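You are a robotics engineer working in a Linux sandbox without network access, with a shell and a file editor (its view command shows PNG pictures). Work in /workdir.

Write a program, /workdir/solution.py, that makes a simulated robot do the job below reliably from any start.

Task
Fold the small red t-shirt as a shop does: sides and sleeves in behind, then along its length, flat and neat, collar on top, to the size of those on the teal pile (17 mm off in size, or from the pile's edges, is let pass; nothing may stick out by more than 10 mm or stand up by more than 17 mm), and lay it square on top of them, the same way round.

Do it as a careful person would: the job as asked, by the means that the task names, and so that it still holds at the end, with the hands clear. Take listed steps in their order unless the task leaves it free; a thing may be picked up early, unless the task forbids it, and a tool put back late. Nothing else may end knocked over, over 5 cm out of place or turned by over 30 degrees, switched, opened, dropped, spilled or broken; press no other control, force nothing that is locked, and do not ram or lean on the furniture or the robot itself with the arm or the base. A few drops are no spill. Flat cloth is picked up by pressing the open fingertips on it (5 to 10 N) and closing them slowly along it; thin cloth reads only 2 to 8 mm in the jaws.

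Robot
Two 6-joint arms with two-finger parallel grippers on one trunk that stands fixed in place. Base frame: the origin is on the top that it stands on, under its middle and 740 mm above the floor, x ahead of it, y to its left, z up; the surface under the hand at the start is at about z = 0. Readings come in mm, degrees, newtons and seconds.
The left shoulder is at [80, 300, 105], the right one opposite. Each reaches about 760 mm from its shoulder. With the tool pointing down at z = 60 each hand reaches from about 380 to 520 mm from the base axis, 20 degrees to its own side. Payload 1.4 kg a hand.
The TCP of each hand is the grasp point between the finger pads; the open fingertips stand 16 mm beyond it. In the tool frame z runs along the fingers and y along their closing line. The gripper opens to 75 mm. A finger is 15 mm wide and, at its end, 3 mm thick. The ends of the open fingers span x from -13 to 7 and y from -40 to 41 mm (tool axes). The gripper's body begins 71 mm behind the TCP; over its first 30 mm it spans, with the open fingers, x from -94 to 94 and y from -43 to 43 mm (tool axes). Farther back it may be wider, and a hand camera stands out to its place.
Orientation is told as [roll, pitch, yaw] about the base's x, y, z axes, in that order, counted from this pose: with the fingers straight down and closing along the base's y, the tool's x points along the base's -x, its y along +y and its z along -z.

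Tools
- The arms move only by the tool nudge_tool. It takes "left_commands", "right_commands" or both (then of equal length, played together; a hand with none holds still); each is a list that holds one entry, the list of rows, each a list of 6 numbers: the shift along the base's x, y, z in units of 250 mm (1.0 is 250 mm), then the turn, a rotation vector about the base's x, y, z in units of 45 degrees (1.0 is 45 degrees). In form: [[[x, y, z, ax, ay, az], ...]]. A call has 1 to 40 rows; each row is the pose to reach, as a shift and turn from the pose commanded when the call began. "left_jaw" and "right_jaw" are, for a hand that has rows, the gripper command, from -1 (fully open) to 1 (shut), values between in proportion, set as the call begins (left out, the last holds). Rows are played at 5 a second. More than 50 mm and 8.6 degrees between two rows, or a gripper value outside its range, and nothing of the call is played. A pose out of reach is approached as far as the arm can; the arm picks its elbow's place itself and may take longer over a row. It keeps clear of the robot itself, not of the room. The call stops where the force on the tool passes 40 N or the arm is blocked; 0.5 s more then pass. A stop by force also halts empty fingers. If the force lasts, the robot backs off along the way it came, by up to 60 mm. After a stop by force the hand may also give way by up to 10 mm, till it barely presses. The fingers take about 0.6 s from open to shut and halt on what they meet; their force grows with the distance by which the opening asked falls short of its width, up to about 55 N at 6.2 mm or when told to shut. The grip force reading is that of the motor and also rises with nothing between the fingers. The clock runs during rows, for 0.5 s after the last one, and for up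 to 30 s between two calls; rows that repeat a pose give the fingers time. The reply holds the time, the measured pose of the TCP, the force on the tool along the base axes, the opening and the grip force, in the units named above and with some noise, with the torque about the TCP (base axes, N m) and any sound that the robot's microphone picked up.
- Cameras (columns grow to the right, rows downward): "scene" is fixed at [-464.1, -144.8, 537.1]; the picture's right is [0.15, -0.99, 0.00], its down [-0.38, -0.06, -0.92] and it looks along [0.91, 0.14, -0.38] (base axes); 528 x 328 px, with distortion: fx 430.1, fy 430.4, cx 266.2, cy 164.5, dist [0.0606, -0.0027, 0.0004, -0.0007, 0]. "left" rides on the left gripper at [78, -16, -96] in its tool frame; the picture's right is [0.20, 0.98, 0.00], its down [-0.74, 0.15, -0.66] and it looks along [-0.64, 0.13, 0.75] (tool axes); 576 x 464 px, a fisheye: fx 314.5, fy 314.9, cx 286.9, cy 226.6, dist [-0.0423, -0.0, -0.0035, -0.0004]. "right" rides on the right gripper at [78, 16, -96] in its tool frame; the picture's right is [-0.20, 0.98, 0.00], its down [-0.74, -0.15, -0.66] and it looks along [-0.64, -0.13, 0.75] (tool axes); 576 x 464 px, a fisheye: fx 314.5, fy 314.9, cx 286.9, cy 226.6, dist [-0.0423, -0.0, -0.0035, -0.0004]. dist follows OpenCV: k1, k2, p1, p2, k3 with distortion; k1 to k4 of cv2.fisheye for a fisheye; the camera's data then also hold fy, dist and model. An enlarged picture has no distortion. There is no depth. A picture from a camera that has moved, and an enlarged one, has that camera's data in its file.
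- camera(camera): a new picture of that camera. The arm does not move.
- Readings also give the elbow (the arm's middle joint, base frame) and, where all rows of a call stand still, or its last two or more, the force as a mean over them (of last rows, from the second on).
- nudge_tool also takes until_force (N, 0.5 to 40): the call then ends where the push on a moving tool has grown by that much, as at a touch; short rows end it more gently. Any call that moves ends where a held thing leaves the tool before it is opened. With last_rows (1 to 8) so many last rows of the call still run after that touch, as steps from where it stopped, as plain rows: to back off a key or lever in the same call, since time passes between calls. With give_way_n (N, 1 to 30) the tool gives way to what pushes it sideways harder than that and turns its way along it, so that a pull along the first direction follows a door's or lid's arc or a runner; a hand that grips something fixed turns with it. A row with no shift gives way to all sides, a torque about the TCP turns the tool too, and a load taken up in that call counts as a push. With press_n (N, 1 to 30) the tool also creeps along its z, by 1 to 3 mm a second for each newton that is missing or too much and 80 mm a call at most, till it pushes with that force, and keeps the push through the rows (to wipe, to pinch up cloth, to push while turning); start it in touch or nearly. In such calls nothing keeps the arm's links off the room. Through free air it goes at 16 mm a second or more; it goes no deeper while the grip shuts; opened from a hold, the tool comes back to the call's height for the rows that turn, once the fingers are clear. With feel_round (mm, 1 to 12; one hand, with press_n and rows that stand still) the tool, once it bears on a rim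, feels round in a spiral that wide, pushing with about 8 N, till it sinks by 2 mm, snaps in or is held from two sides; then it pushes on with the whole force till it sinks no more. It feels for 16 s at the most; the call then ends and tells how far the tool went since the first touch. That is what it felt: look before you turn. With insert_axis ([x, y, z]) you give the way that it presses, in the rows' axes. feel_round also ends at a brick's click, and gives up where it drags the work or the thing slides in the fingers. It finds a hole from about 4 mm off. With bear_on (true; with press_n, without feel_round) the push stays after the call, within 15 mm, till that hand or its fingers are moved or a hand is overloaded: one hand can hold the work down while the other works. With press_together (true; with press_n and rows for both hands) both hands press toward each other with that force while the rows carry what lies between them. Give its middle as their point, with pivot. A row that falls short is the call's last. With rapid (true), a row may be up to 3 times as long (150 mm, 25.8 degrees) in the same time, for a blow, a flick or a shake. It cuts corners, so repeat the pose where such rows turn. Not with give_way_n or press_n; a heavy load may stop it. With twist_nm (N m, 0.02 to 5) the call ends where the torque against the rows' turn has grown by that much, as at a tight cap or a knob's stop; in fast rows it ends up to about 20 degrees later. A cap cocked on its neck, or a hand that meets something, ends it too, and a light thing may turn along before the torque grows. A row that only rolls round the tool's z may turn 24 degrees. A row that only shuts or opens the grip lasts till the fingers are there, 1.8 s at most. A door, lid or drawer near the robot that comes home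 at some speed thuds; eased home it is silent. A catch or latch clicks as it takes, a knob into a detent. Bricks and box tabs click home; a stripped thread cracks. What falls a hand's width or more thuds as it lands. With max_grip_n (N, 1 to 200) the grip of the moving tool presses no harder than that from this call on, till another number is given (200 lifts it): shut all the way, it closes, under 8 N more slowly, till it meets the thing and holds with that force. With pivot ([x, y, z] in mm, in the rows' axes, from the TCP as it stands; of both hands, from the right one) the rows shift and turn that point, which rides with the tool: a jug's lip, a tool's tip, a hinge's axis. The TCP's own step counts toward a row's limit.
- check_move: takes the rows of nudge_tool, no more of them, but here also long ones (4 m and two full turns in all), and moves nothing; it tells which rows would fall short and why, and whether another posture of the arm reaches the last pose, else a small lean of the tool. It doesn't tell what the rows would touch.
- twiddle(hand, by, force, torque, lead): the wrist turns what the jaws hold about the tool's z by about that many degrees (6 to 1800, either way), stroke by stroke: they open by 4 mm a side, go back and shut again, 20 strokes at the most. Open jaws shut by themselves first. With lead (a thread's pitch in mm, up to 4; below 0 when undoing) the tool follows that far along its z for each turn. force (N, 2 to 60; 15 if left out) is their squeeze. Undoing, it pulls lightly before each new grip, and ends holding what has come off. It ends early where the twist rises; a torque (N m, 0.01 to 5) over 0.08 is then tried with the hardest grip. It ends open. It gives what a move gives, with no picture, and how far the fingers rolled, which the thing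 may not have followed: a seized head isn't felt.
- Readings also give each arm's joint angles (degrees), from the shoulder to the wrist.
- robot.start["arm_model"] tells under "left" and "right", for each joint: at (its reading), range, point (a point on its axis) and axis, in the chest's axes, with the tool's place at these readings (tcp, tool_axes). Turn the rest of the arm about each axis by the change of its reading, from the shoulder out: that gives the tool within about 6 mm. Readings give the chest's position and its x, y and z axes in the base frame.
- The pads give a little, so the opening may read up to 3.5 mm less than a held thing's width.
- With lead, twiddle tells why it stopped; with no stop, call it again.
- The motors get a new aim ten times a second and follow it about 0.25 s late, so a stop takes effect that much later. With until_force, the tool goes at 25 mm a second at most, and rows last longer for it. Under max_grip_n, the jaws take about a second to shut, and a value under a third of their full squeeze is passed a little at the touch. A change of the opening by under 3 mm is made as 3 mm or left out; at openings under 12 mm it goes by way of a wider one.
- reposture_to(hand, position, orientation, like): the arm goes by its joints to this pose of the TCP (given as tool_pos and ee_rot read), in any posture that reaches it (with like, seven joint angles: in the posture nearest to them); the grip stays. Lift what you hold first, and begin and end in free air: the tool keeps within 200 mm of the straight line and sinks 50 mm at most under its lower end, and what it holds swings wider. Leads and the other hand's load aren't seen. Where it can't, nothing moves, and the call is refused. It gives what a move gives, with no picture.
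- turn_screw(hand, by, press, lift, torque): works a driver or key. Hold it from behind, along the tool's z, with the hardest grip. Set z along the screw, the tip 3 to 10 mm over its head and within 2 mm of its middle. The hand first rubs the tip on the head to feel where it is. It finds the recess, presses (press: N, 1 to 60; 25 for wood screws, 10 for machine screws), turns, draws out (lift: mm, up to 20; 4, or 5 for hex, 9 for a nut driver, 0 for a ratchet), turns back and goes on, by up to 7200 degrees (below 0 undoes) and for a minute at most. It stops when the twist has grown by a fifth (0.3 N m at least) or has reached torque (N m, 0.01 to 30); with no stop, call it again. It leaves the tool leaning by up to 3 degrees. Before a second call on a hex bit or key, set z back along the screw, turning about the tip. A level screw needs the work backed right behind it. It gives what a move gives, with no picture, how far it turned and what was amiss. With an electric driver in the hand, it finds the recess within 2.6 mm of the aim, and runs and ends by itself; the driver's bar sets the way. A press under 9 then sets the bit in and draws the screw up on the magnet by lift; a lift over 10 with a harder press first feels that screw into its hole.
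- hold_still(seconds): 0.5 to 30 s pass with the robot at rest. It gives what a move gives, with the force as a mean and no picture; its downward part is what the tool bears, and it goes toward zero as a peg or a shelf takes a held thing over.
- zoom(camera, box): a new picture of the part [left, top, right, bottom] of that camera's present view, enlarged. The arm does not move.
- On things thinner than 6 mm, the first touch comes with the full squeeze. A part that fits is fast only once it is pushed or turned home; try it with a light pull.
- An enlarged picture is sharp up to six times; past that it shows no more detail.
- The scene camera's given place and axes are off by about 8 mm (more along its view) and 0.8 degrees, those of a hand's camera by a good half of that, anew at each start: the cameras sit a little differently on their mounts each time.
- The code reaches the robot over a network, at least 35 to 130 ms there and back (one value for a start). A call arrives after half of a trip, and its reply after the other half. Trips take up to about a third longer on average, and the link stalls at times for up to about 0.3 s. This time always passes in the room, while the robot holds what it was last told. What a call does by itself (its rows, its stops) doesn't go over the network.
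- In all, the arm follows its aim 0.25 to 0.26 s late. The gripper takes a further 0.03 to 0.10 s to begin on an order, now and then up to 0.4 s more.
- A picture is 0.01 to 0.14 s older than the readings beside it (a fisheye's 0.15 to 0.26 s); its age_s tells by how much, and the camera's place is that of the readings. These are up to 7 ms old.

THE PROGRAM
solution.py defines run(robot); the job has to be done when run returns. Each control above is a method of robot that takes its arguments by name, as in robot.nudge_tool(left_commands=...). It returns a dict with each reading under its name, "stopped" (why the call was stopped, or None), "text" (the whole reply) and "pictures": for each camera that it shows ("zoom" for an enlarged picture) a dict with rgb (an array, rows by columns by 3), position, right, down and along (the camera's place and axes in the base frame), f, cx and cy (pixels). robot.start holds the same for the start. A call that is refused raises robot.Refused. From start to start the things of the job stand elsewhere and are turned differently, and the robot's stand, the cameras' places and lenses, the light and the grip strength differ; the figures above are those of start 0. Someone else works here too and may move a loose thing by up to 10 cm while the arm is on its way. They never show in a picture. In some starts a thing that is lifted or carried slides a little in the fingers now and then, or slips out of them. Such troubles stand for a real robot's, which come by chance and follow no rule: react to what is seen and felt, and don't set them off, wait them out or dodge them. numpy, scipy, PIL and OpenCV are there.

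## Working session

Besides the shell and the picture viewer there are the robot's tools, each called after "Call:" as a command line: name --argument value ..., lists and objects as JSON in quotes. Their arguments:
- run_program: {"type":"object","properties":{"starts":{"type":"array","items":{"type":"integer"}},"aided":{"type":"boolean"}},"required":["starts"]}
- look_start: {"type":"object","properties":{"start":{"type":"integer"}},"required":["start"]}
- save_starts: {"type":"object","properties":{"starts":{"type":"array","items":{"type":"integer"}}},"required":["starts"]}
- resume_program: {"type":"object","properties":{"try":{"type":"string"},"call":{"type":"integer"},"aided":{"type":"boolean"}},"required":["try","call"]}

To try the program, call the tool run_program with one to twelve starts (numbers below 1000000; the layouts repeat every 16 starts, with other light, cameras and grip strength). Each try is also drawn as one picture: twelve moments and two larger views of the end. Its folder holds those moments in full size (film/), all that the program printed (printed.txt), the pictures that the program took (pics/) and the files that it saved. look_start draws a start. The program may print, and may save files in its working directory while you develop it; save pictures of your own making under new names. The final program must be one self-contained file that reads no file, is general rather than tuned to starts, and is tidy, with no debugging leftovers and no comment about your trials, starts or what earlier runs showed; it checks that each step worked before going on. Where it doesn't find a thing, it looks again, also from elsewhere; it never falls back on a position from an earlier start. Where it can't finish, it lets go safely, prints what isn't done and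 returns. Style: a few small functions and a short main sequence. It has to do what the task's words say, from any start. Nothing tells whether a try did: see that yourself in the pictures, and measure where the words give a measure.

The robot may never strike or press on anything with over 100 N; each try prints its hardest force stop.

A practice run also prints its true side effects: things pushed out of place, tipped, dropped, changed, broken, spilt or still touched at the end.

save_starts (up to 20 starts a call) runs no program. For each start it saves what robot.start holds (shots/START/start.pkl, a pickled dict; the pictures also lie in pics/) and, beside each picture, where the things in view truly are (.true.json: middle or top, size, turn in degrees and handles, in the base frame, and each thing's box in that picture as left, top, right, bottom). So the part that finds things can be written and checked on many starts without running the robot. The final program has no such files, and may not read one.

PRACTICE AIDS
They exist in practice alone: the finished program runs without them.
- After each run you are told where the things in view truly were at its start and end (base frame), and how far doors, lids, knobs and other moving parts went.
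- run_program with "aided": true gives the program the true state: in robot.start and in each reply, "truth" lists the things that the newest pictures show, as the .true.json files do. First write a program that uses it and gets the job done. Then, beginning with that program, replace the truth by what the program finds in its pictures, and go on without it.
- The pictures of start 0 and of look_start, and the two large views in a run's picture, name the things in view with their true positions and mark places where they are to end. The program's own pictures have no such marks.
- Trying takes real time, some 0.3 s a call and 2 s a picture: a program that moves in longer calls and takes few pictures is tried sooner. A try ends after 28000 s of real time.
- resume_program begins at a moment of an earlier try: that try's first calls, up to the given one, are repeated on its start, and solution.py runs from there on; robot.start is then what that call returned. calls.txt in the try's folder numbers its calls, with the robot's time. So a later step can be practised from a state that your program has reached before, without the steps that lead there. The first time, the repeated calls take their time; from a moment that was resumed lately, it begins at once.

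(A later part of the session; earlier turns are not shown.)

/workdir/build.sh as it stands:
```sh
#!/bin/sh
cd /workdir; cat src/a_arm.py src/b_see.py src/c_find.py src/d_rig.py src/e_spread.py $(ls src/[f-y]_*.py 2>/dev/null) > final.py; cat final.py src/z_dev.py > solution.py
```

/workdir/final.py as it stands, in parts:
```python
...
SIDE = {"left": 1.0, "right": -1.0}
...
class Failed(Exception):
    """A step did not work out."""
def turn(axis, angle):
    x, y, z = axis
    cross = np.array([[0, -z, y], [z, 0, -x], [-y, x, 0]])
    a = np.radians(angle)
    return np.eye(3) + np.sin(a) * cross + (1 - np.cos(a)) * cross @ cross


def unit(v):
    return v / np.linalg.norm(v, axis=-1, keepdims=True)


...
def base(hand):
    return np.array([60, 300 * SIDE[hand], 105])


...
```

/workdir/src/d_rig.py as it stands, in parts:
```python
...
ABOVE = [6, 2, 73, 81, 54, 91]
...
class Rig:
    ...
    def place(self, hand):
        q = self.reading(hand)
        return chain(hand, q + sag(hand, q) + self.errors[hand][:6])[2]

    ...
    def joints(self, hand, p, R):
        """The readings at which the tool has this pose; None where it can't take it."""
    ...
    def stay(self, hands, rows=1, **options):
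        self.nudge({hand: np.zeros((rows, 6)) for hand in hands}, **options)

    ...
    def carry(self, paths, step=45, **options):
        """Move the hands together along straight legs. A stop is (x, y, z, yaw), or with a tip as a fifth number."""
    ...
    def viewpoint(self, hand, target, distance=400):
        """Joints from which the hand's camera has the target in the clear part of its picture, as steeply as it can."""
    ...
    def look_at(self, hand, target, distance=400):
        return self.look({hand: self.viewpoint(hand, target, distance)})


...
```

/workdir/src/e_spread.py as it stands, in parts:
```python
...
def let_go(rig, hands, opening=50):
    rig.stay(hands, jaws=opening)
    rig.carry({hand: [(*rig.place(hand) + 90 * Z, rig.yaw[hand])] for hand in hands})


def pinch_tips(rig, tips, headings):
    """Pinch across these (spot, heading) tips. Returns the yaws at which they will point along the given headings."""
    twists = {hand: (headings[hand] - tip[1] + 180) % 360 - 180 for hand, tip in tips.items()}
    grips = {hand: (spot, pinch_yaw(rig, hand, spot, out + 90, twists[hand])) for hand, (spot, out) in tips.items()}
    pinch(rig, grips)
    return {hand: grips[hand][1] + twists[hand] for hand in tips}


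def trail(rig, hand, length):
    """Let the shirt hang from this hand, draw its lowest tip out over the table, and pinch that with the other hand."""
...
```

```bash
cd /workdir; cat src/d_rig.py src/e_spread.py src/z_dev.py
```

```text
# ---------------------------------------------------------------- moving and looking

CAMERA = np.array([78, 0, -96])
ABOVE = [6, 2, 73, 81, 54, 91]
ASIDE = [-65, -15, 79, 81, 75, 99]
SURVEY = [[5, 0, 80, 70, 80, 30], ABOVE, [-20, -12, 75, 81, 60, 90], [0, 20, 70, 75, 60, 100], [10, 28, 65, 40, 75, 0],
          [15, -25, 90, 70, 95, 0], [-15, -20, 110, 35, 55, 60], [-10, 20, 65, 60, 115, -90], [-35, 10, 80, 55, 125, -60], ASIDE]
OPEN = 75


class Rig:
    """The robot, with its readings corrected by the calibration."""

    def __init__(self, robot):
        self.robot, self.state = robot, dict(robot.start)
        self.errors = {hand: np.zeros(12) for hand in HANDS}
        self.yaw = {hand: 0.0 for hand in HANDS}
        self.sight = {}

    def reading(self, hand):
        return np.delete(self.state[hand + "_joint angles"], 2)

    def place(self, hand):
        q = self.reading(hand)
        return chain(hand, q + sag(hand, q) + self.errors[hand][:6])[2]

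    def holds(self, hand):
        return 0.8 < self.state[hand + "_width"] and self.state[hand + "_grip_force"] > 10

    def joints(self, hand, p, R):
        """The readings at which the tool has this pose; None where it can't take it."""
        q = inverse(hand, p, R)
        camera = p + R @ CAMERA
        if q is None or (camera[2] < 260 and np.hypot(*(camera - base(hand))[:2]) < 108):
            return None
        q = q - self.errors[hand][:6]
        return q - sag(hand, q) if np.all((q > LIMITS[:, 0] + 3) & (q < LIMITS[:, 1] - 3)) else None

    def upright(self, hand, p, yaw, tip=0.0):
        """Joints that point the tool down at p, leaning no more than the reach needs; tip leans it along its closing line."""
        out = heading(p - base(hand))
        R = turn(Z, out + np.clip(yaw - out, -108, 108)) @ turn(X, tip) @ DOWN
        for lean in sorted(range(-39, 112, 3), key=abs):
            q = self.joints(hand, p, turn(at(along(out - 90), 0), lean) @ R)
            if q is not None:
                return q
        raise Failed(f"the {hand} hand does not reach {p.round()}")

    def nudge(self, rows, jaws=None, **options):
        for hand in rows:
            options[hand + "_commands"] = [np.array(rows[hand], float).tolist()]
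            if jaws is not None:
                options[hand + "_jaw"] = 1 - 2 * jaws / OPEN
        self.state.update(self.robot.nudge_tool(**options))

    def stay(self, hands, rows=1, **options):
        self.nudge({hand: np.zeros((rows, 6)) for hand in hands}, **options)

    def follow(self, routes, step=45, slack=30, **options):
        """Play equally long lists of joint angles, in rows no longer than step."""
        hands = list(routes)
        stops = np.array([[self.reading(hand), *routes[hand]] for hand in hands]).swapaxes(0, 1)
        poses = [[chain(hand, q)[2:] for hand, q in zip(hands, stops[0])]]
        for a, b in zip(stops, stops[1:]):
            for count in range(1, 200):
                part = [[chain(hand, q)[2:] for hand, q in zip(hands, a + (b - a) * (k + 1) / count)] for k in range(count)]
                if all(np.linalg.norm(p - p0) < step and np.trace(R @ R0.T) > 1 + 2 * np.cos(np.radians(8.3))
                       for before, after in zip(poses[-1:] + part, part) for (p0, R0), (p, R) in zip(before, after)):
                    break
            poses += part
        for first in range(0, len(poses) - 1, 40):
            self.nudge({hand: [np.r_[(row[n][0] - poses[first][n][0]) / 250,
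                                     Rotation.from_matrix(row[n][1] @ poses[first][n][1].T).as_rotvec(degrees=True) / 45]
                               for row in poses[first + 1:first + 41]] for n, hand in enumerate(hands)}, **options)
            if self.state["stopped"]:
                break
        for hand, (p, _) in zip(hands, poses[-1]):
            if np.linalg.norm(self.state[hand + "_tool_pos"] - p) > slack:
                raise Failed(f"the {hand} arm stopped short of {p.round()}")

    def carry(self, paths, step=45, **options):
        """Move the hands together along straight legs. A stop is (x, y, z, yaw), or with a tip as a fifth number."""
        stops = np.array([[np.r_[self.place(hand), self.yaw[hand], 0], *(np.r_[stop, 0][:5] for stop in path)]
                          for hand, path in paths.items()]).swapaxes(0, 1)
        routes = {hand: [] for hand in paths}
        for a, b in zip(stops, stops[1:]):
            count = int(np.linalg.norm((b - a)[:, :3], axis=1).max() / (step - 5)) + 1
            for k in range(count):
                for hand, stop in zip(paths, a + (b - a) * (k + 1) / count):
                    routes[hand].append(self.upright(hand, stop[:3], *stop[3:]))
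                    self.yaw[hand] = stop[3]
        self.follow(routes, step, **options)

    def photo(self, hand):
        picture = self.robot.camera(camera=hand)["pictures"][hand]
        photo = Photo(hand, self.reading(hand), picture).place(self.errors[hand])
        self.sight[hand] = photo.mount
        return photo

    def look(self, postures):
        """Pictures from these joint angles, with the hands open."""
        self.follow({hand: [q, q, q] for hand, q in postures.items()}, jaws=OPEN)
        return [self.photo(hand) for hand in postures]

    def viewpoint(self, hand, target, distance=400):
        """Joints from which the hand's camera has the target in the clear part of its picture, as steeply as it can."""
        offset, axes = self.sight[hand]
        for slant in range(0, 60, 8):
            options = []
            for side in range(0, 360 if slant else 1, 30):
                toward = turn(Z, side) @ turn(Y, 180 + slant)
                for roll in range(0, 360, 15):
                    R = toward @ turn(Z, roll) @ turn(X, -19) @ axes.T
                    options.append(self.joints(hand, target - distance * toward[:, 2] - R @ offset, R))
            options = [q for q in options if q is not None]
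            if options:
                return min(options, key=lambda q: np.abs(q - ABOVE)[3:].sum())
        raise Failed(f"the {hand} hand can't look at {target.round()}")

    def look_at(self, hand, target, distance=400):
        return self.look({hand: self.viewpoint(hand, target, distance)})


def calibrate(rig):
    """Look round with both hands and work out from the pictures how far the readings are off."""
    photos = [photo for q in SURVEY for photo in rig.look({hand: q for hand in HANDS})]
    rows = match_features(photos)
    if len(rows) < 300:
        raise Failed("the pictures show too little to calibrate the arms")
    fit_errors(photos, rows)
    rig.errors, miss = fit_errors(photos, rows + 3 * match_grain(photos))
    return photos


# ---------------------------------------------------------------- the basket

PARKING = np.array([385.0, -312.0])


def shift_basket(rig, near, goal=None):
    """Slide the basket by its right wall to a (centre, heading), else to the parking place. Returns where it stood."""
    photos = rig.look_at("right", at(near, RIM))
    score, centre, yaw = find_basket(photos, near)
    wall = min(range(4), key=lambda k: along(yaw + 90 * k)[1])
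    reach, facing = BASKET[wall % 2] / 2 - 5, (yaw + 90 * wall + 90 + 180) % 360 - 180
    to, to_facing = goal or (PARKING, 0.0)
    grip, end = centre + reach * along(facing - 90), to + reach * along(to_facing - 90)
    rig.follow({"right": [rig.upright("right", at(grip, z), facing) for z in (190, 140)]}, jaws=44)
    rig.yaw["right"] = facing
    rig.carry({"right": [(*grip, RIM - 12, facing)]}, step=30)
    rig.stay(["right"], jaws=0)
    if not rig.holds("right"):
        raise Failed("the hand missed the basket's wall")
    rig.carry({"right": [(*end, RIM - 12, to_facing)]}, step=25)
    rig.stay(["right"], jaws=44)
    rig.carry({"right": [(*end, 190, to_facing)]})
    return centre, facing


# ---------------------------------------------------------------- handling the cloth

def shirt_points(photos, z=6):
    points = grid((350, 30), (560, 760), z)
    return points[patch(vote(photos, points, is_red)[0])][:, :2]


def overview(rig):
    return rig.look({hand: ABOVE for hand in HANDS})


def tip_of(cloth, far):
    """The spot at which to pinch the tip where far is greatest, and the heading in which that tip points."""
    tip = cloth[far.argmax()]
    away = np.linalg.norm(cloth - tip, axis=1)
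    return cloth[away < 32].mean(0), heading(tip - cloth[away < 70].mean(0))


def pinch_yaw(rig, hand, spot, closing, twist=0.0):
    """The yaw nearest to closing along this heading at which both fingertips meet the table, with room to twist."""
    out, options = heading(at(spot, 0) - base(hand)), []
    for roll in range(-105, 106, 5):
        try:
            R = chain(hand, rig.upright(hand, at(spot, TOUCH), out + roll) + rig.errors[hand][:6])[3]
        except Failed:
            continue
        askew = abs((out + roll - closing) % 180 - 90)
        options.append((askew + 500 * max(abs(R[2, 1]) - 0.04, 0) + 0.3 * max(abs(roll + twist) - 90, 0) + 60 * (1 + R[2, 2]), out + roll))
    if not options:
        raise Failed(f"the {hand} hand does not reach {spot.round()}")
    return min(options)[1]


def pinch(rig, grips, opening=46):
    """Press the open fingertips on the cloth and close them. grips: hand -> (spot, yaw)."""
    rig.follow({hand: [rig.upright(hand, at(spot, z), yaw) for z in (140, 75)] for hand, (spot, yaw) in grips.items()}, jaws=opening)
    rig.yaw.update({hand: yaw for hand, (_, yaw) in grips.items()})
    rig.carry({hand: [(*spot, TOUCH + 14, yaw)] for hand, (spot, yaw) in grips.items()}, step=30)
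    rig.stay(grips, rows=6, press_n=6)
    rig.stay(grips, jaws=0, press_n=6)
    check_hold(rig, grips)


def check_hold(rig, hands):
    for hand in hands:
        if not rig.holds(hand):
            raise Failed(f"the {hand} hand has no cloth")


def let_go(rig, hands, opening=50):
    rig.stay(hands, jaws=opening)
    rig.carry({hand: [(*rig.place(hand) + 90 * Z, rig.yaw[hand])] for hand in hands})


def pinch_tips(rig, tips, headings):
    """Pinch across these (spot, heading) tips. Returns the yaws at which they will point along the given headings."""
    twists = {hand: (headings[hand] - tip[1] + 180) % 360 - 180 for hand, tip in tips.items()}
    grips = {hand: (spot, pinch_yaw(rig, hand, spot, out + 90, twists[hand])) for hand, (spot, out) in tips.items()}
    pinch(rig, grips)
    return {hand: grips[hand][1] + twists[hand] for hand in tips}


def trail(rig, hand, length):
    """Let the shirt hang from this hand, draw its lowest tip out over the table, and pinch that with the other hand."""
    other, s = HANDS[hand == "left"], SIDE[hand]
    start, end = (np.array(p) for p in (((370, 200), (250, -140)) if hand == "right" else ((390, -100), (290, 330))))
    here = rig.place(hand)
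    rig.carry({hand: [(*(here[:2] + [330, 0]) / 2 + [0, here[1] / 2], length, heading(here - base(hand))),
                      (*start, length, heading(at(start, 0) - base(hand))), (*end, length - 310, heading(at(end, 0) - base(hand)))]})
    check_hold(rig, [hand])
    cloth = shirt_points(rig.look_at(other, at(end + 330 * unit(start - end), 0)))
    tip = tip_of(cloth, np.linalg.norm(cloth - end, axis=1))
    return pinch_tips(rig, {other: tip}, {other: -90 * s})[other]


def lay_out(rig, yaws, span, drop, near):
    """Stretch the shirt between the hands, let it hang, and draw it onto the table toward the robot."""
    def stop(hand, x, width, z):
        return x, 10 + SIDE[hand] * width / 2, z, yaws[hand]
    rig.carry({hand: [stop(hand, 380, span - 110, drop * 0.7), stop(hand, 540, span - 70, drop + 30)] for hand in HANDS})
    rig.carry({hand: [stop(hand, 540, span + 80, drop + 30)] for hand in HANDS}, step=20, until_force=7, slack=200)
    check_hold(rig, HANDS)
    span = rig.place("left")[1] - rig.place("right")[1] - 5
    rig.carry({hand: [stop(hand, near + 50, span, 50), stop(hand, near, span, TOUCH + 10)] for hand in HANDS}, slack=60)
    ends = {hand: rig.place(hand)[:2] for hand in HANDS}
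    let_go(rig, HANDS)
    return ends


OUTWARD = {"left": 90, "right": -90}


def spread(rig):
    heap = shirt_points(rig.look_at("right", at(PARKING, 60)), 70).mean(0)
    rig.follow({"right": [rig.upright("right", at(heap, z), 0) for z in (220, 160)]}, jaws=55)
    rig.yaw["right"] = 0
    rig.carry({"right": [(*heap, 80, 0)]}, step=30)
    rig.stay(["right"], jaws=0)
    check_hold(rig, ["right"])
    trail(rig, "right", 420)
    let_go(rig, ["right"])
    rig.follow({"right": [ASIDE]})
    yaw = trail(rig, "left", 540)
    ends = lay_out(rig, {"left": rig.yaw["left"], "right": yaw}, 470, 330, 200)
    cloth = shirt_points(overview(rig))
    apex = tip_of(cloth, cloth[:, 0])
    sleeve = max(HANDS, key=lambda hand: np.linalg.norm(ends[hand] - apex[0]))
    tips = {hand: tip_of(cloth, cloth @ along(120 * SIDE[hand])) if hand == sleeve else apex for hand in HANDS}
    lay_out(rig, pinch_tips(rig, tips, OUTWARD), 410, 370, 190)
    cloth = shirt_points(overview(rig))
    tips = {hand: tip_of(cloth, cloth @ along(35 * SIDE[hand])) for hand in HANDS}
    lay_out(rig, pinch_tips(rig, tips, {"left": 135, "right": -135}), 240, 400, 130)
    cloth = shirt_points(overview(rig))
    tips = {hand: tip_of(cloth, cloth @ along(55 * SIDE[hand])) for hand in HANDS}
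    lay_out(rig, pinch_tips(rig, tips, OUTWARD), 330, 390, 170)
    overview(rig)


def run(robot):
    rig = Rig(robot)
    photos = calibrate(rig)
    points = grid((330, -180), (440, 560), 60)
    heap = points[patch(vote(photos, points, is_red)[0])].mean(0)[:2]
    home = shift_basket(rig, heap)
    spread(rig)


# ================= development harness
import os, pickle, time, traceback, inspect
START = int(os.getcwd().split("start")[-1])
_log = open("log.txt", "w"); _recs = []; _t0 = time.time(); _n = [0]
def I(v): return ",".join(str(int(round(x))) for x in v)
def note(*a): print(*a, file=_log, flush=True)
def _where(): return "/".join(f.function for f in inspect.stack(0)[::-1] if f.filename.endswith("solution.py") and f.function[0] not in "_<" and f.function not in ("run", "follow", "look"))
def _truth(r):
    for t in r.get("truth") or []:
        if "red" in t["name"]: return t
_nudge, _photo, _run = Rig.nudge, Rig.photo, run
SCENE = True
def _save(rec):
    with open("recs.pkl", "ab") as f: pickle.dump(rec, f)
def _nudge2(self, rows, jaws=None, **o):
    t = time.time(); _n[0] += 1; _nudge(self, rows, jaws, **o); r = self.state
    note(f"#{_n[0]} t={r['time']:.0f} real {time.time()-t:.0f}/{time.time()-_t0:.0f} {_where()} n={len(list(rows.values())[0])}",
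         *[f"| {h[0]} {I(self.place(h))} {I(r[h+'_ee_rot'])} F{I(r[h+'_force'])} w{r[h+'_width']}" for h in rows], r["stopped"] or "")
    ex = [l for l in r["text"].split("\n") if not l.startswith(("time", "left_", "right_", "chest", "left joints", "right joints", "stops so"))]
    if ex: note("   TEXT", str(ex)[:300])
    if SCENE and any(self.holds(h) for h in HANDS) and max(self.place(h)[2] for h in HANDS if self.holds(h)) > 60 and len(list(rows.values())[0]) > 1:
        _n[0] += 1; p = self.robot.camera(camera="scene"); _save(dict(n=_n[0], scene=cv2.imencode(".jpg", p["pictures"]["scene"]["rgb"])[1], where=_where(), truth=_truth(p)))
def _photo2(self, hand):
    _n[0] += 1; r = self.robot.camera(camera=hand); pic = dict(r["pictures"][hand])
    photo = Photo(hand, self.reading(hand), pic).place(self.errors[hand]); self.sight[hand] = photo.mount
    pic["rgb"] = cv2.imencode(".png", pic["rgb"])[1]
    _save(dict(n=_n[0], hand=hand, q=photo.q, pic=pic, errors=self.errors, where=_where(), truth=r.get("truth"), places={h: self.place(h) for h in HANDS}))
    t = _truth(r)
    if t and "calibrate" not in _where(): note("   truth", *[I(c) for c in t["own_corners"]], "neck", I(t["neck"]), "open", t["lies_open"], "top", t["top_z"])
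    return photo
_pinch = pinch
def pinch(rig, grips, *a, **k):
    _save(dict(n=_n[0], grips=grips)); return _pinch(rig, grips, *a, **k)
Rig.nudge, Rig.photo = _nudge2, _photo2
def run(robot):
    try: _run(robot)
    except Exception as e: note(traceback.format_exc()); print("EXC", repr(e)[:100])
```

```bash
cd /workdir; cat fake.py dry1.py vis.py
```

```text
"""kinematic dry run with recorded pictures: checks reach, row limits and sim time"""
import sys,os,pickle,numpy as np
os.makedirs('/tmp/dry_start0',exist_ok=True); src=open('/workdir/solution.py').read(); os.chdir('/tmp/dry_start0')
if os.path.exists('recs.pkl'): os.remove('recs.pkl')
G={'__name__':'sol'}; exec(compile(src,'solution.py','exec'),G); G['SCENE']=False
sys.path.insert(0,'/workdir'); import base0
L=pickle.load(open('/workdir/runs/012_start0/log.pkl','rb'))
class Robot:
    Refused=RuntimeError
    def __init__(s):
        s.start=pickle.load(open('/workdir/shots/0/start.pkl','rb')); s.q={h:np.delete(s.start[h+'_joint angles'],2) for h in G['HANDS']}; s.w={h:75 for h in s.q}; s.t=0
    def nudge_tool(s,**k):
        P={}
        for h in s.q:
            if h+'_jaw' in k: s.w[h]=max(4,(1-k[h+'_jaw'])*37.5)
            if h+'_commands' in k:
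                rows=np.array(k[h+'_commands'][0]); p0,R0=base0.fk(h,s.q[h]); pp,RR=p0,R0; P[h]=[]
                for r in rows:
                    p=p0+r[:3]*250; R=G['Rotation'].from_rotvec(r[3:]*45,degrees=True).as_matrix()@R0
                    if np.linalg.norm(p-pp)>(150 if k.get('rapid') else 50) or np.degrees(G['Rotation'].from_matrix(R@RR.T).magnitude())>(25.8 if k.get('rapid') else 8.6): G['note']('  !!row too long')
                    if base0.margin(h,p,R)<0: G['note']('  !!limit',h,p.round())
                    pp,RR=p,R; P[h].append(p)
                    if p[2]<10: G['note']('  !!low',h,p.round())
                s.q[h]=base0.ik(h,pp,RR)
        n=len(next(iter(P.values())))
        d=min(np.linalg.norm((P['left'][i] if 'left' in P else base0.fk('left',s.q['left'])[0])-(P['right'][i] if 'right' in P else base0.fk('right',s.q['right'])[0])) for i in range(n))
        if d<190: G['note']('  !!hands',round(d))
        s.t+=n*.2+.6; r=dict(time=s.t,stopped=None,text='time')
        for h in s.q:
            p,R=base0.fk(h,s.q[h]); r.update({h+'_tool_pos':list(p),h+'_ee_rot':list(base0.rpy(R)),h+'_force':[0,0,0],h+'_width':s.w[h],h+'_grip_force':50*(s.w[h]<5),h+'_joint angles':list(np.insert(s.q[h],2,0))})
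        return r
    def camera(s,camera):
        e=min((e for e in L[:22] if e['cam']==camera),key=lambda e:np.abs(np.delete(e[camera+'_joint angles'],2)-s.q[camera]).sum())
        p=dict(e['pic']); p0,R0=base0.fk(camera,np.delete(e[camera+'_joint angles'],2)); p1,R1=base0.fk(camera,s.q[camera]); D=R1@R0.T
        p['position']=p1+D@(p['position']-p0)
        for k in ('right','down','along'): p[k]=D@p[k]
        return dict(pictures={camera:p})
def cal(rig):
    ph=[p for q in G['SURVEY'] for p in rig.look({h:q for h in G['HANDS']})]; rig.errors=pickle.load(open(f'/workdir/v/E{sys.argv[1]}.pkl','rb')); return ph
G['calibrate']=cal
exec(open('/workdir/fake.py').read())
import cv2
def poly(P):
    pts=G['grid']((350,30),(560,760),0); m=np.zeros(pts.shape[:2],np.uint8); P=(np.array(P)-pts[0,0,:2])/2; cv2.fillPoly(m,[P[:,::-1].astype(np.int32)],1); return pts[m>0][:,:2]
S=iter([poly([(340,-270),(430,-270),(430,-350),(340,-350)]),poly([(250,-140),(330,170),(400,100)]),poly([(290,330),(400,-60),(450,100)]),poly([(190,250),(190,-240),(520,-60)]),poly([(180,230),(180,-210),(280,-130),(530,-130),(530,150),(280,150)]),poly([(120,140),(120,-130),(400,-130),(500,-190),(500,200),(400,140)])])
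G['shirt_points']=lambda *a:next(S)
G['find_basket']=lambda *a:(1,np.array([393.,-193]),118)
G['run'](Robot()); print(open('log.txt').read())
import numpy as np, cv2, json, pickle
from PIL import Image
def loadpic(png):
    p=json.load(open(png[:-4]+'.json')); p['rgb']=np.array(Image.open(png).convert('RGB')); return p
def project(pic,P,C=None,c=None):
    C=np.c_[pic['right'],pic['down'],pic['along']] if C is None else C
    c=np.array(pic['position']) if c is None else c
    X=(np.asarray(P,float)-c)@C; r=np.hypot(X[...,0],X[...,1])+1e-9
    m=pic.get('model'); k=pic.get('dist')
    if m=='fisheye':
        t=np.arctan2(r,X[...,2]); t2=t*t; s=t*(1+t2*(k[0]+t2*(k[1]+t2*(k[2]+t2*k[3]))))/r; s=np.where(t<1.3,s,1e3)
    else:
        z=np.maximum(X[...,2],1e-3); s=1/z
        if m: r2=(r/z)**2; s=s*np.where(r2<1.5,1+k[0]*r2+k[1]*r2*r2,1e3)
    return np.stack([pic['cx']+pic['f']*s*X[...,0],pic['cy']+pic.get('fy',pic['f'])*s*X[...,1]],-1)
def topview(pic,z=0,x=(-50,700),y=(-550,850),res=2.,C=None,c=None):
    """rows: x from far to near; cols: y from left to right"""
    X,Y=np.meshgrid(np.arange(x[1],x[0],-res),np.arange(y[1],y[0],-res),indexing='ij')
    uv=project(pic,np.stack([X,Y,np.full_like(X,z)],-1),C,c).astype(np.float32)
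    return cv2.remap(pic['rgb'],uv[...,0],uv[...,1],cv2.INTER_LINEAR)
def grid(im,x=(-50,700),y=(-550,850),res=2.):
    im=im.copy()
    for a in range(int(np.ceil(x[0]/100))*100,x[1],100):
        r=min(int((x[1]-a)/res),im.shape[0]-1); im[r]=im[r]*.6+100; cv2.putText(im,str(a),(0,r),0,.35,(255,255,0))
    for a in range(int(np.ceil(y[0]/100))*100,y[1],100):
        r=min(int((y[1]-a)/res),im.shape[1]-1); im[:,r]=im[:,r]*.6+100; cv2.putText(im,str(a),(r,10),0,.35,(255,255,0))
    return im
def tile(ims,cols,out):
    h=max(i.shape[0] for i in ims);w=max(i.shape[1] for i in ims)
    W=np.zeros((h*((len(ims)+cols-1)//cols),w*cols,3),np.uint8)
    for j,i in enumerate(ims): W[h*(j//cols):h*(j//cols)+i.shape[0],w*(j%cols):w*(j%cols)+i.shape[1]]=i
    Image.fromarray(W).save(out)
```

```bash
cd /workdir; python3 - <<'E'
import re
p='src/d_rig.py'; s=open(p).read()
old=s[s.index("    def viewpoint("):s.index("    def look_at(")]
new='''    def viewpoint(self, hand, target, distance):
        """Joints from which the hand's camera has the target in the clear part of its picture, as steeply as it can."""
        offset, axes = self.sight[hand]
        views = [(slant, nearer) for slant in range(0, 60, 8) for nearer in (0, 50, 100)]
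        for slant, nearer in sorted(views, key=lambda view: view[0] + view[1] / 3):
            options = []
            for side in range(0, 360 if slant else 1, 30):
                toward = turn(Z, side) @ turn(Y, 180 + slant)
                for roll in range(0, 360, 15):
                    R = toward @ turn(Z, roll) @ turn(X, -19) @ axes.T
                    options.append(self.joints(hand, target - (distance - nearer) * toward[:, 2] - R @ offset, R))
            options = [q for q in options if q is not None]
            if options:
                return min(options, key=lambda q: np.abs(q - ABOVE)[3:].sum())
        raise Failed(f"the {hand} hand can't look at {target.round()}")

'''
s=s.replace(old,new); open(p,'w').write(s)
E
./build.sh; python3 dry1.py 8 | cut -c1-200
```

```text
EXC Failed('the left hand does not reach [200. 283. 116.]')
#1 t=2 real 0/0  n=7 | l 390,221,245 -24,-21,27 F0,0,0 w75.0 | r 390,-221,245 24,-21,-27 F0,0,0 w75.0 
#4 t=5 real 0/0  n=11 | l 371,134,319 -28,33,69 F0,0,0 w75.0 | r 371,-134,319 28,33,-69 F0,0,0 w75.0 
#7 t=7 real 0/0  n=6 | l 358,280,366 -40,24,91 F0,0,0 w75.0 | r 358,-280,366 40,24,-91 F0,0,0 w75.0 
#10 t=9 real 0/0  n=8 | l 474,180,219 -12,31,93 F0,0,0 w75.0 | r 474,-180,219 12,31,-93 F0,0,0 w75.0 
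#13 t=13 real 0/0  n=18 | l 578,165,185 -15,-47,-10 F0,0,0 w75.0 | r 578,-165,185 15,-47,10 F0,0,0 w75.0 
#16 t=16 real 0/0  n=10 | l 299,251,299 5,-45,-15 F0,0,0 w75.0 | r 299,-251,299 -5,-45,15 F0,0,0 w75.0 
#19 t=19 real 0/1  n=13 | l 399,260,283 -62,-7,61 F0,0,0 w75.0 | r 399,-260,283 62,-7,-61 F0,0,0 w75.0 
#22 t=24 real 0/1  n=23 | l 502,489,258 38,20,-65 F0,0,0 w75.0 | r 502,-489,258 -38,20,65 F0,0,0 w75.0 
#25 t=26 real 0/1  n=9 | l 317,634,252 47,7,-11 F0,0,0 w75.0 | r 317,-634,252 -47,7,11 F0,0,0 w75.0 
#28 t=32 real 0/1  n=25 | l 255,519,339 -34,17,154 F0,0,0 w75.0 | r 255,-519,339 34,17,-154 F0,0,0 w75.0 
#31 t=35 real 0/2 shift_basket/look_at n=12 | r 198,-195,215 25,18,-84 F0,0,0 w75.0 
#33 t=39 real 0/2 shift_basket n=18 | r 446,-292,140 -3,-2,30 F0,0,0 w44.0 
#34 t=41 real 0/2 shift_basket/carry n=4 | r 446,-292,43 1,6,30 F0,0,0 w44.0 
#35 t=41 real 0/2 shift_basket/stay n=1 | r 446,-292,43 1,6,30 F0,0,0 w4 
#36 t=44 real 0/2 shift_basket/carry n=8 | r 385,-424,43 1,6,2 F0,0,0 w4 
#37 t=44 real 0/2 shift_basket/stay n=1 | r 385,-424,43 1,6,2 F0,0,0 w44.0 
#38 t=46 real 0/2 shift_basket/carry n=5 | r 385,-424,190 -6,-8,2 F0,0,0 w44.0 
#39 t=50 real 0/2 spread/look_at n=18 | r 231,-265,292 33,15,-111 F0,0,0 w75.0 
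#41 t=54 real 0/3 spread n=17 | r 385,-310,160 -2,-3,2 F0,0,0 w54.99999999999999 
#42 t=56 real 0/3 spread/carry n=4 | r 385,-310,80 -1,6,2 F0,0,0 w54.99999999999999 
#43 t=56 real 0/3 spread/stay n=1 | r 385,-310,80 -1,6,2 F0,0,0 w4 
#44 t=65 real 0/3 spread/trail/carry n=40 | r 276,-69,174 -1,-5,46 F0,0,0 w4 
#45 t=66 real 0/3 spread/trail/carry n=3 | r 250,-140,110 -1,6,42 F0,0,0 w4 
#46 t=69 real 0/3 spread/trail/look_at n=11 | l 275,242,260 -17,34,101 F0,0,0 w75.0 
#48 t=75 real 0/3 spread/trail/pinch_tips/pinch/pinch n=25 | l 335,151,75 0,0,-74 F0,0,0 w46.0 
#49 t=76 real 0/3 spread/trail/pinch_tips/pinch/pinch/carry n=2 | l 335,151,30 0,0,-74 F0,0,0 w46.0 
#50 t=77 real 0/3 spread/trail/pinch_tips/pinch/pinch/stay n=6 | l 335,151,30 0,0,-74 F0,0,0 w46.0 
#51 t=78 real 0/3 spread/trail/pinch_tips/pinch/pinch/stay n=1 | l 335,151,30 0,0,-74 F0,0,0 w4 
#52 t=79 real 0/3 spread/let_go/stay n=1 | r 250,-140,110 -1,6,42 F0,0,0 w50.0 
#53 t=80 real 0/3 spread/let_go/carry n=4 | r 250,-140,200 -2,-9,42 F0,0,0 w50.0 
#54 t=86 real 0/3 spread n=25 | r 270,-526,362 34,17,-154 F0,0,0 w50.0 
#55 t=95 real 0/3 spread/trail/carry n=40 | l 333,146,363 -14,-43,-13 F0,0,0 w4 
#56 t=96 real 0/3 spread/trail/carry n=6 | l 290,330,230 -1,-18,7 F0,0,0 w4 
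#57 t=100 real 0/4 spread/trail/look_at n=14 | r 326,-95,260 13,31,-73 F0,0,0 w75.0 
#59 t=105 real 0/4 spread/trail/pinch_tips/pinch/pinch n=23 | r 400,-40,75 1,3,89 F0,0,0 w46.0 
#60 t=106 real 0/4 spread/trail/pinch_tips/pinch/pinch/carry n=2 | r 400,-40,30 3,5,90 F0,0,0 w46.0 
#61 t=108 real 0/4 spread/trail/pinch_tips/pinch/pinch/stay n=6 | r 400,-40,30 3,5,90 F0,0,0 w46.0 
#62 t=109 real 0/4 spread/trail/pinch_tips/pinch/pinch/stay n=1 | r 400,-40,30 3,5,90 F0,0,0 w4 
#63 t=112 real 0/4 spread/lay_out/carry n=14 | l 540,210,360 -31,-55,22 F0,0,0 w4 | r 540,-190,360 -49,-7,93 F0,0,0 w4 
#64 t=114 real 0/4 spread/lay_out/carry n=5 | l 540,285,360 -16,-56,15 F0,0,0 w4 | r 540,-265,360 -46,0,90 F0,0,0 w4 
#65 t=118 real 0/4 spread/lay_out/carry n=19 | l 200,283,26 7,24,8 F0,0,0 w4 | r 200,-263,26 4,4,90 F0,0,0 w4 
#66 t=119 real 0/4 spread/lay_out/let_go/stay n=1 | l 200,283,26 7,24,8 F0,0,0 w50.0 | r 200,-263,26 4,4,90 F0,0,0 w50.0 
Traceback (most recent call last):
  File "solution.py", line 629, in run
    try: _run(robot)
         ~~~~^^^^^^^
  File "solution.py", line 591, in run
    spread(rig)
    ~~~~~~^^^^^
  File "solution.py", line 570, in spread
    ends = lay_out(rig, {"left": rig.yaw["left"], "right": yaw}, 470, 330, 200)
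  File "solution.py", line 552, in lay_out
    let_go(rig, HANDS)
    ~~~~~~^^^^^^^^^^^^
  File "solution.py", line 518, in let_go
    rig.carry({hand: [(*rig.place(hand) + 90 * Z, rig.yaw[hand])] for hand in hands})
    ~~~~~~~~~^^^^^^^^^^^^^^^^^^^^^^^^^^^^^^^^^^^^^^^^^^^^^^^^^^^^^^^^^^^^^^^^^^^^^^^^
  File "solution.py", line 396, in carry
    routes[hand].append(self.upright(hand, stop[:3], *stop[3:]))
                        ~~~~~~~~~~~~^^^^^^^^^^^^^^^^^^^^^^^^^^^
  File "solution.py", line 353, in upright
    raise Failed(f"the {hand} hand does not reach {p.round()}")
sol.Failed: the left hand does not reach [200. 283. 116.]
```

```bash
cd /workdir; python3 - <<'E'
p='src/e_spread.py'; s=open(p).read()
old=s[s.index("def let_go("):s.index("def pinch_tips(")]
new='''def let_go(rig, hands, opening=50):
    """Open, rise, and get away from the arm's own base."""
    rig.stay(hands, jaws=opening)
    paths = {}
    for hand in hands:
        here = rig.place(hand)
        out = (here - base(hand))[:2]
        clear = here[:2] + unit(out) * max(0, 215 - np.linalg.norm(out))
        paths[hand] = [(*here + 35 * Z, rig.yaw[hand]), (*clear, here[2] + 90, rig.yaw[hand])]
    rig.carry(paths)


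'''
s=s.replace(old,new).replace("470, 330, 200)","470, 330, 240)"); open(p,'w').write(s)
E
./build.sh; python3 dry1.py 8 | cut -c1-200 | tail -n +42
```

```text
#66 t=118 real 0/3 spread/lay_out/let_go/stay n=1 | l 240,283,26 0,3,7 F0,0,0 w50.0 | r 240,-263,26 5,4,90 F0,0,0 w50.0 
#67 t=119 real 0/3 spread/lay_out/let_go/carry n=3 | l 274,279,116 0,0,7 F0,0,0 w50.0 | r 270,-256,116 5,4,90 F0,0,0 w50.0 
#68 t=125 real 0/3 spread/overview n=24 | l 377,147,321 -28,33,69 F0,0,0 w75.0 | r 382,-121,337 28,33,-69 F0,0,0 w75.0 
#71 t=130 real 0/4 spread/pinch_tips/pinch/pinch n=22 | l 198,232,75 -2,2,-67 F0,0,0 w46.0 | r 501,-58,75 0,-13,21 F0,0,0 w46.0 
#72 t=131 real 0/4 spread/pinch_tips/pinch/pinch/carry n=2 | l 198,232,30 -2,2,-67 F0,0,0 w46.0 | r 501,-58,30 -1,-7,21 F0,0,0 w46.0 
#73 t=133 real 0/4 spread/pinch_tips/pinch/pinch/stay n=6 | l 198,232,30 -2,2,-67 F0,0,0 w46.0 | r 501,-58,30 -1,-7,21 F0,0,0 w46.0 
#74 t=133 real 0/4 spread/pinch_tips/pinch/pinch/stay n=1 | l 198,232,30 -2,2,-67 F0,0,0 w4 | r 501,-58,30 -1,-7,21 F0,0,0 w4 
#75 t=139 real 0/4 spread/lay_out/carry n=23 | l 540,180,400 59,-14,-99 F0,0,0 w4 | r 540,-160,400 54,-11,-69 F0,0,0 w4 
#76 t=140 real 0/4 spread/lay_out/carry n=5 | l 540,255,400 57,-6,-94 F0,0,0 w4 | r 540,-235,400 53,-18,-72 F0,0,0 w4 
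#77 t=144 real 0/4 spread/lay_out/carry n=16 | l 190,253,26 0,0,-91 F0,0,0 w4 | r 190,-233,26 -6,1,-62 F0,0,0 w4 
#78 t=145 real 0/4 spread/lay_out/let_go/stay n=1 | l 190,253,26 0,0,-91 F0,0,0 w50.0 | r 190,-233,26 -6,1,-62 F0,0,0 w50.0 
#79 t=146 real 0/4 spread/lay_out/let_go/carry n=4 | l 262,226,116 0,0,-91 F0,0,0 w50.0 | r 251,-201,116 -6,0,-62 F0,0,0 w50.0 
#80 t=152 real 0/4 spread/overview n=24 | l 377,147,321 -28,33,69 F0,0,0 w75.0 | r 382,-121,337 28,33,-69 F0,0,0 w75.0 
#83 t=158 real 0/4 spread/pinch_tips/pinch/pinch n=29 | l 517,137,75 3,0,-125 F0,0,0 w46.0 | r 517,-117,75 0,2,129 F0,0,0 w46.0 
#84 t=159 real 0/4 spread/pinch_tips/pinch/pinch/carry n=2 | l 517,137,30 0,0,-125 F0,0,0 w46.0 | r 517,-117,30 6,0,129 F0,0,0 w46.0 
#85 t=161 real 0/4 spread/pinch_tips/pinch/pinch/stay n=6 | l 517,137,30 0,0,-125 F0,0,0 w46.0 | r 517,-117,30 6,0,129 F0,0,0 w46.0 
#86 t=162 real 0/4 spread/pinch_tips/pinch/pinch/stay n=1 | l 517,137,30 0,0,-125 F0,0,0 w4 | r 517,-117,30 6,0,129 F0,0,0 w4 
  !!hands 144
#87 t=168 real 0/4 spread/lay_out/carry n=27 | l 540,95,430 40,-75,-67 F0,0,0 w4 | r 540,-75,430 -42,-67,66 F0,0,0 w4 
#88 t=169 real 0/5 spread/lay_out/carry n=5 | l 540,170,430 50,-67,-70 F0,0,0 w4 | r 540,-150,430 -48,-59,66 F0,0,0 w4 
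#89 t=174 real 0/5 spread/lay_out/carry n=21 | l 130,168,26 6,11,-35 F0,0,0 w4 | r 130,-148,26 -5,8,39 F0,0,0 w4 
#90 t=175 real 0/5 spread/lay_out/let_go/stay n=1 | l 130,168,26 6,11,-35 F0,0,0 w50.0 | r 130,-148,26 -5,8,39 F0,0,0 w50.0 
#91 t=176 real 0/5 spread/lay_out/let_go/carry n=5 | l 160,110,116 0,0,-35 F0,0,0 w50.0 | r 150,-105,116 -3,5,39 F0,0,0 w50.0 
  !!hands 156
#92 t=181 real 0/5 spread/overview n=19 | l 377,147,321 -28,33,69 F0,0,0 w75.0 | r 382,-121,337 28,33,-69 F0,0,0 w75.0 
#95 t=187 real 0/5 spread/pinch_tips/pinch/pinch n=28 | l 490,183,75 0,0,-121 F0,0,0 w46.0 | r 490,-173,75 6,0,124 F0,0,0 w46.0 
#96 t=188 real 0/5 spread/pinch_tips/pinch/pinch/carry n=2 | l 490,183,30 0,0,-121 F0,0,0 w46.0 | r 490,-173,30 6,0,124 F0,0,0 w46.0 
#97 t=190 real 0/5 spread/pinch_tips/pinch/pinch/stay n=6 | l 490,183,30 0,0,-121 F0,0,0 w46.0 | r 490,-173,30 6,0,124 F0,0,0 w46.0 
#98 t=191 real 0/5 spread/pinch_tips/pinch/pinch/stay n=1 | l 490,183,30 0,0,-121 F0,0,0 w4 | r 490,-173,30 6,0,124 F0,0,0 w4 
#99 t=195 real 0/5 spread/lay_out/carry n=17 | l 540,140,420 65,-18,-103 F0,0,0 w4 | r 540,-120,420 -63,-12,101 F0,0,0 w4 
#100 t=196 real 0/5 spread/lay_out/carry n=5 | l 540,215,420 63,-10,-98 F0,0,0 w4 | r 540,-195,420 -58,-4,96 F0,0,0 w4 
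#101 t=200 real 0/5 spread/lay_out/carry n=18 | l 170,213,26 0,0,-91 F0,0,0 w4 | r 170,-193,26 3,5,94 F0,0,0 w4 
#102 t=201 real 0/5 spread/lay_out/let_go/stay n=1 | l 170,213,26 0,0,-91 F0,0,0 w50.0 | r 170,-193,26 3,5,94 F0,0,0 w50.0 
#103 t=203 real 0/5 spread/lay_out/let_go/carry n=4 | l 228,166,116 0,0,-91 F0,0,0 w50.0 | r 214,-150,116 3,5,94 F0,0,0 w50.0 
#104 t=208 real 0/5 spread/overview n=25 | l 377,147,321 -28,33,69 F0,0,0 w75.0 | r 382,-121,337 28,33,-69 F0,0,0 w75.0 
```

```bash
cd /workdir; python3 - <<'E'
p='src/e_spread.py'; s=open(p).read()
s=s.replace('''        out = (here - base(hand))[:2]
        clear = here[:2] + unit(out) * max(0, 215 - np.linalg.norm(out))
        paths[hand] = [(*here + 35 * Z, rig.yaw[hand]), (*clear, here[2] + 90, rig.yaw[hand])]
''','''        clear = base(hand)[0] + np.sqrt(max(0, 215 ** 2 - (here - base(hand))[1] ** 2))
        paths[hand] = [(*here + 35 * Z, rig.yaw[hand]), (max(here[0], clear), here[1], here[2] + 90, rig.yaw[hand])]
''')
s=s.replace("10 + SIDE[hand] * width / 2, z","10 + SIDE[hand] * max(width, 205) / 2, z").replace("540","510").replace('trail(rig, "left", 510)','trail(rig, "left", 540)')
open(p,'w').write(s)
E
./build.sh; python3 dry1.py 8 | cut -c1-200 | grep -E '!!|EXC|Fail'; python3 dry1.py 3 | cut -c1-200 | grep -E '!!|EXC|Fail'
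```

```text
(no output)
```

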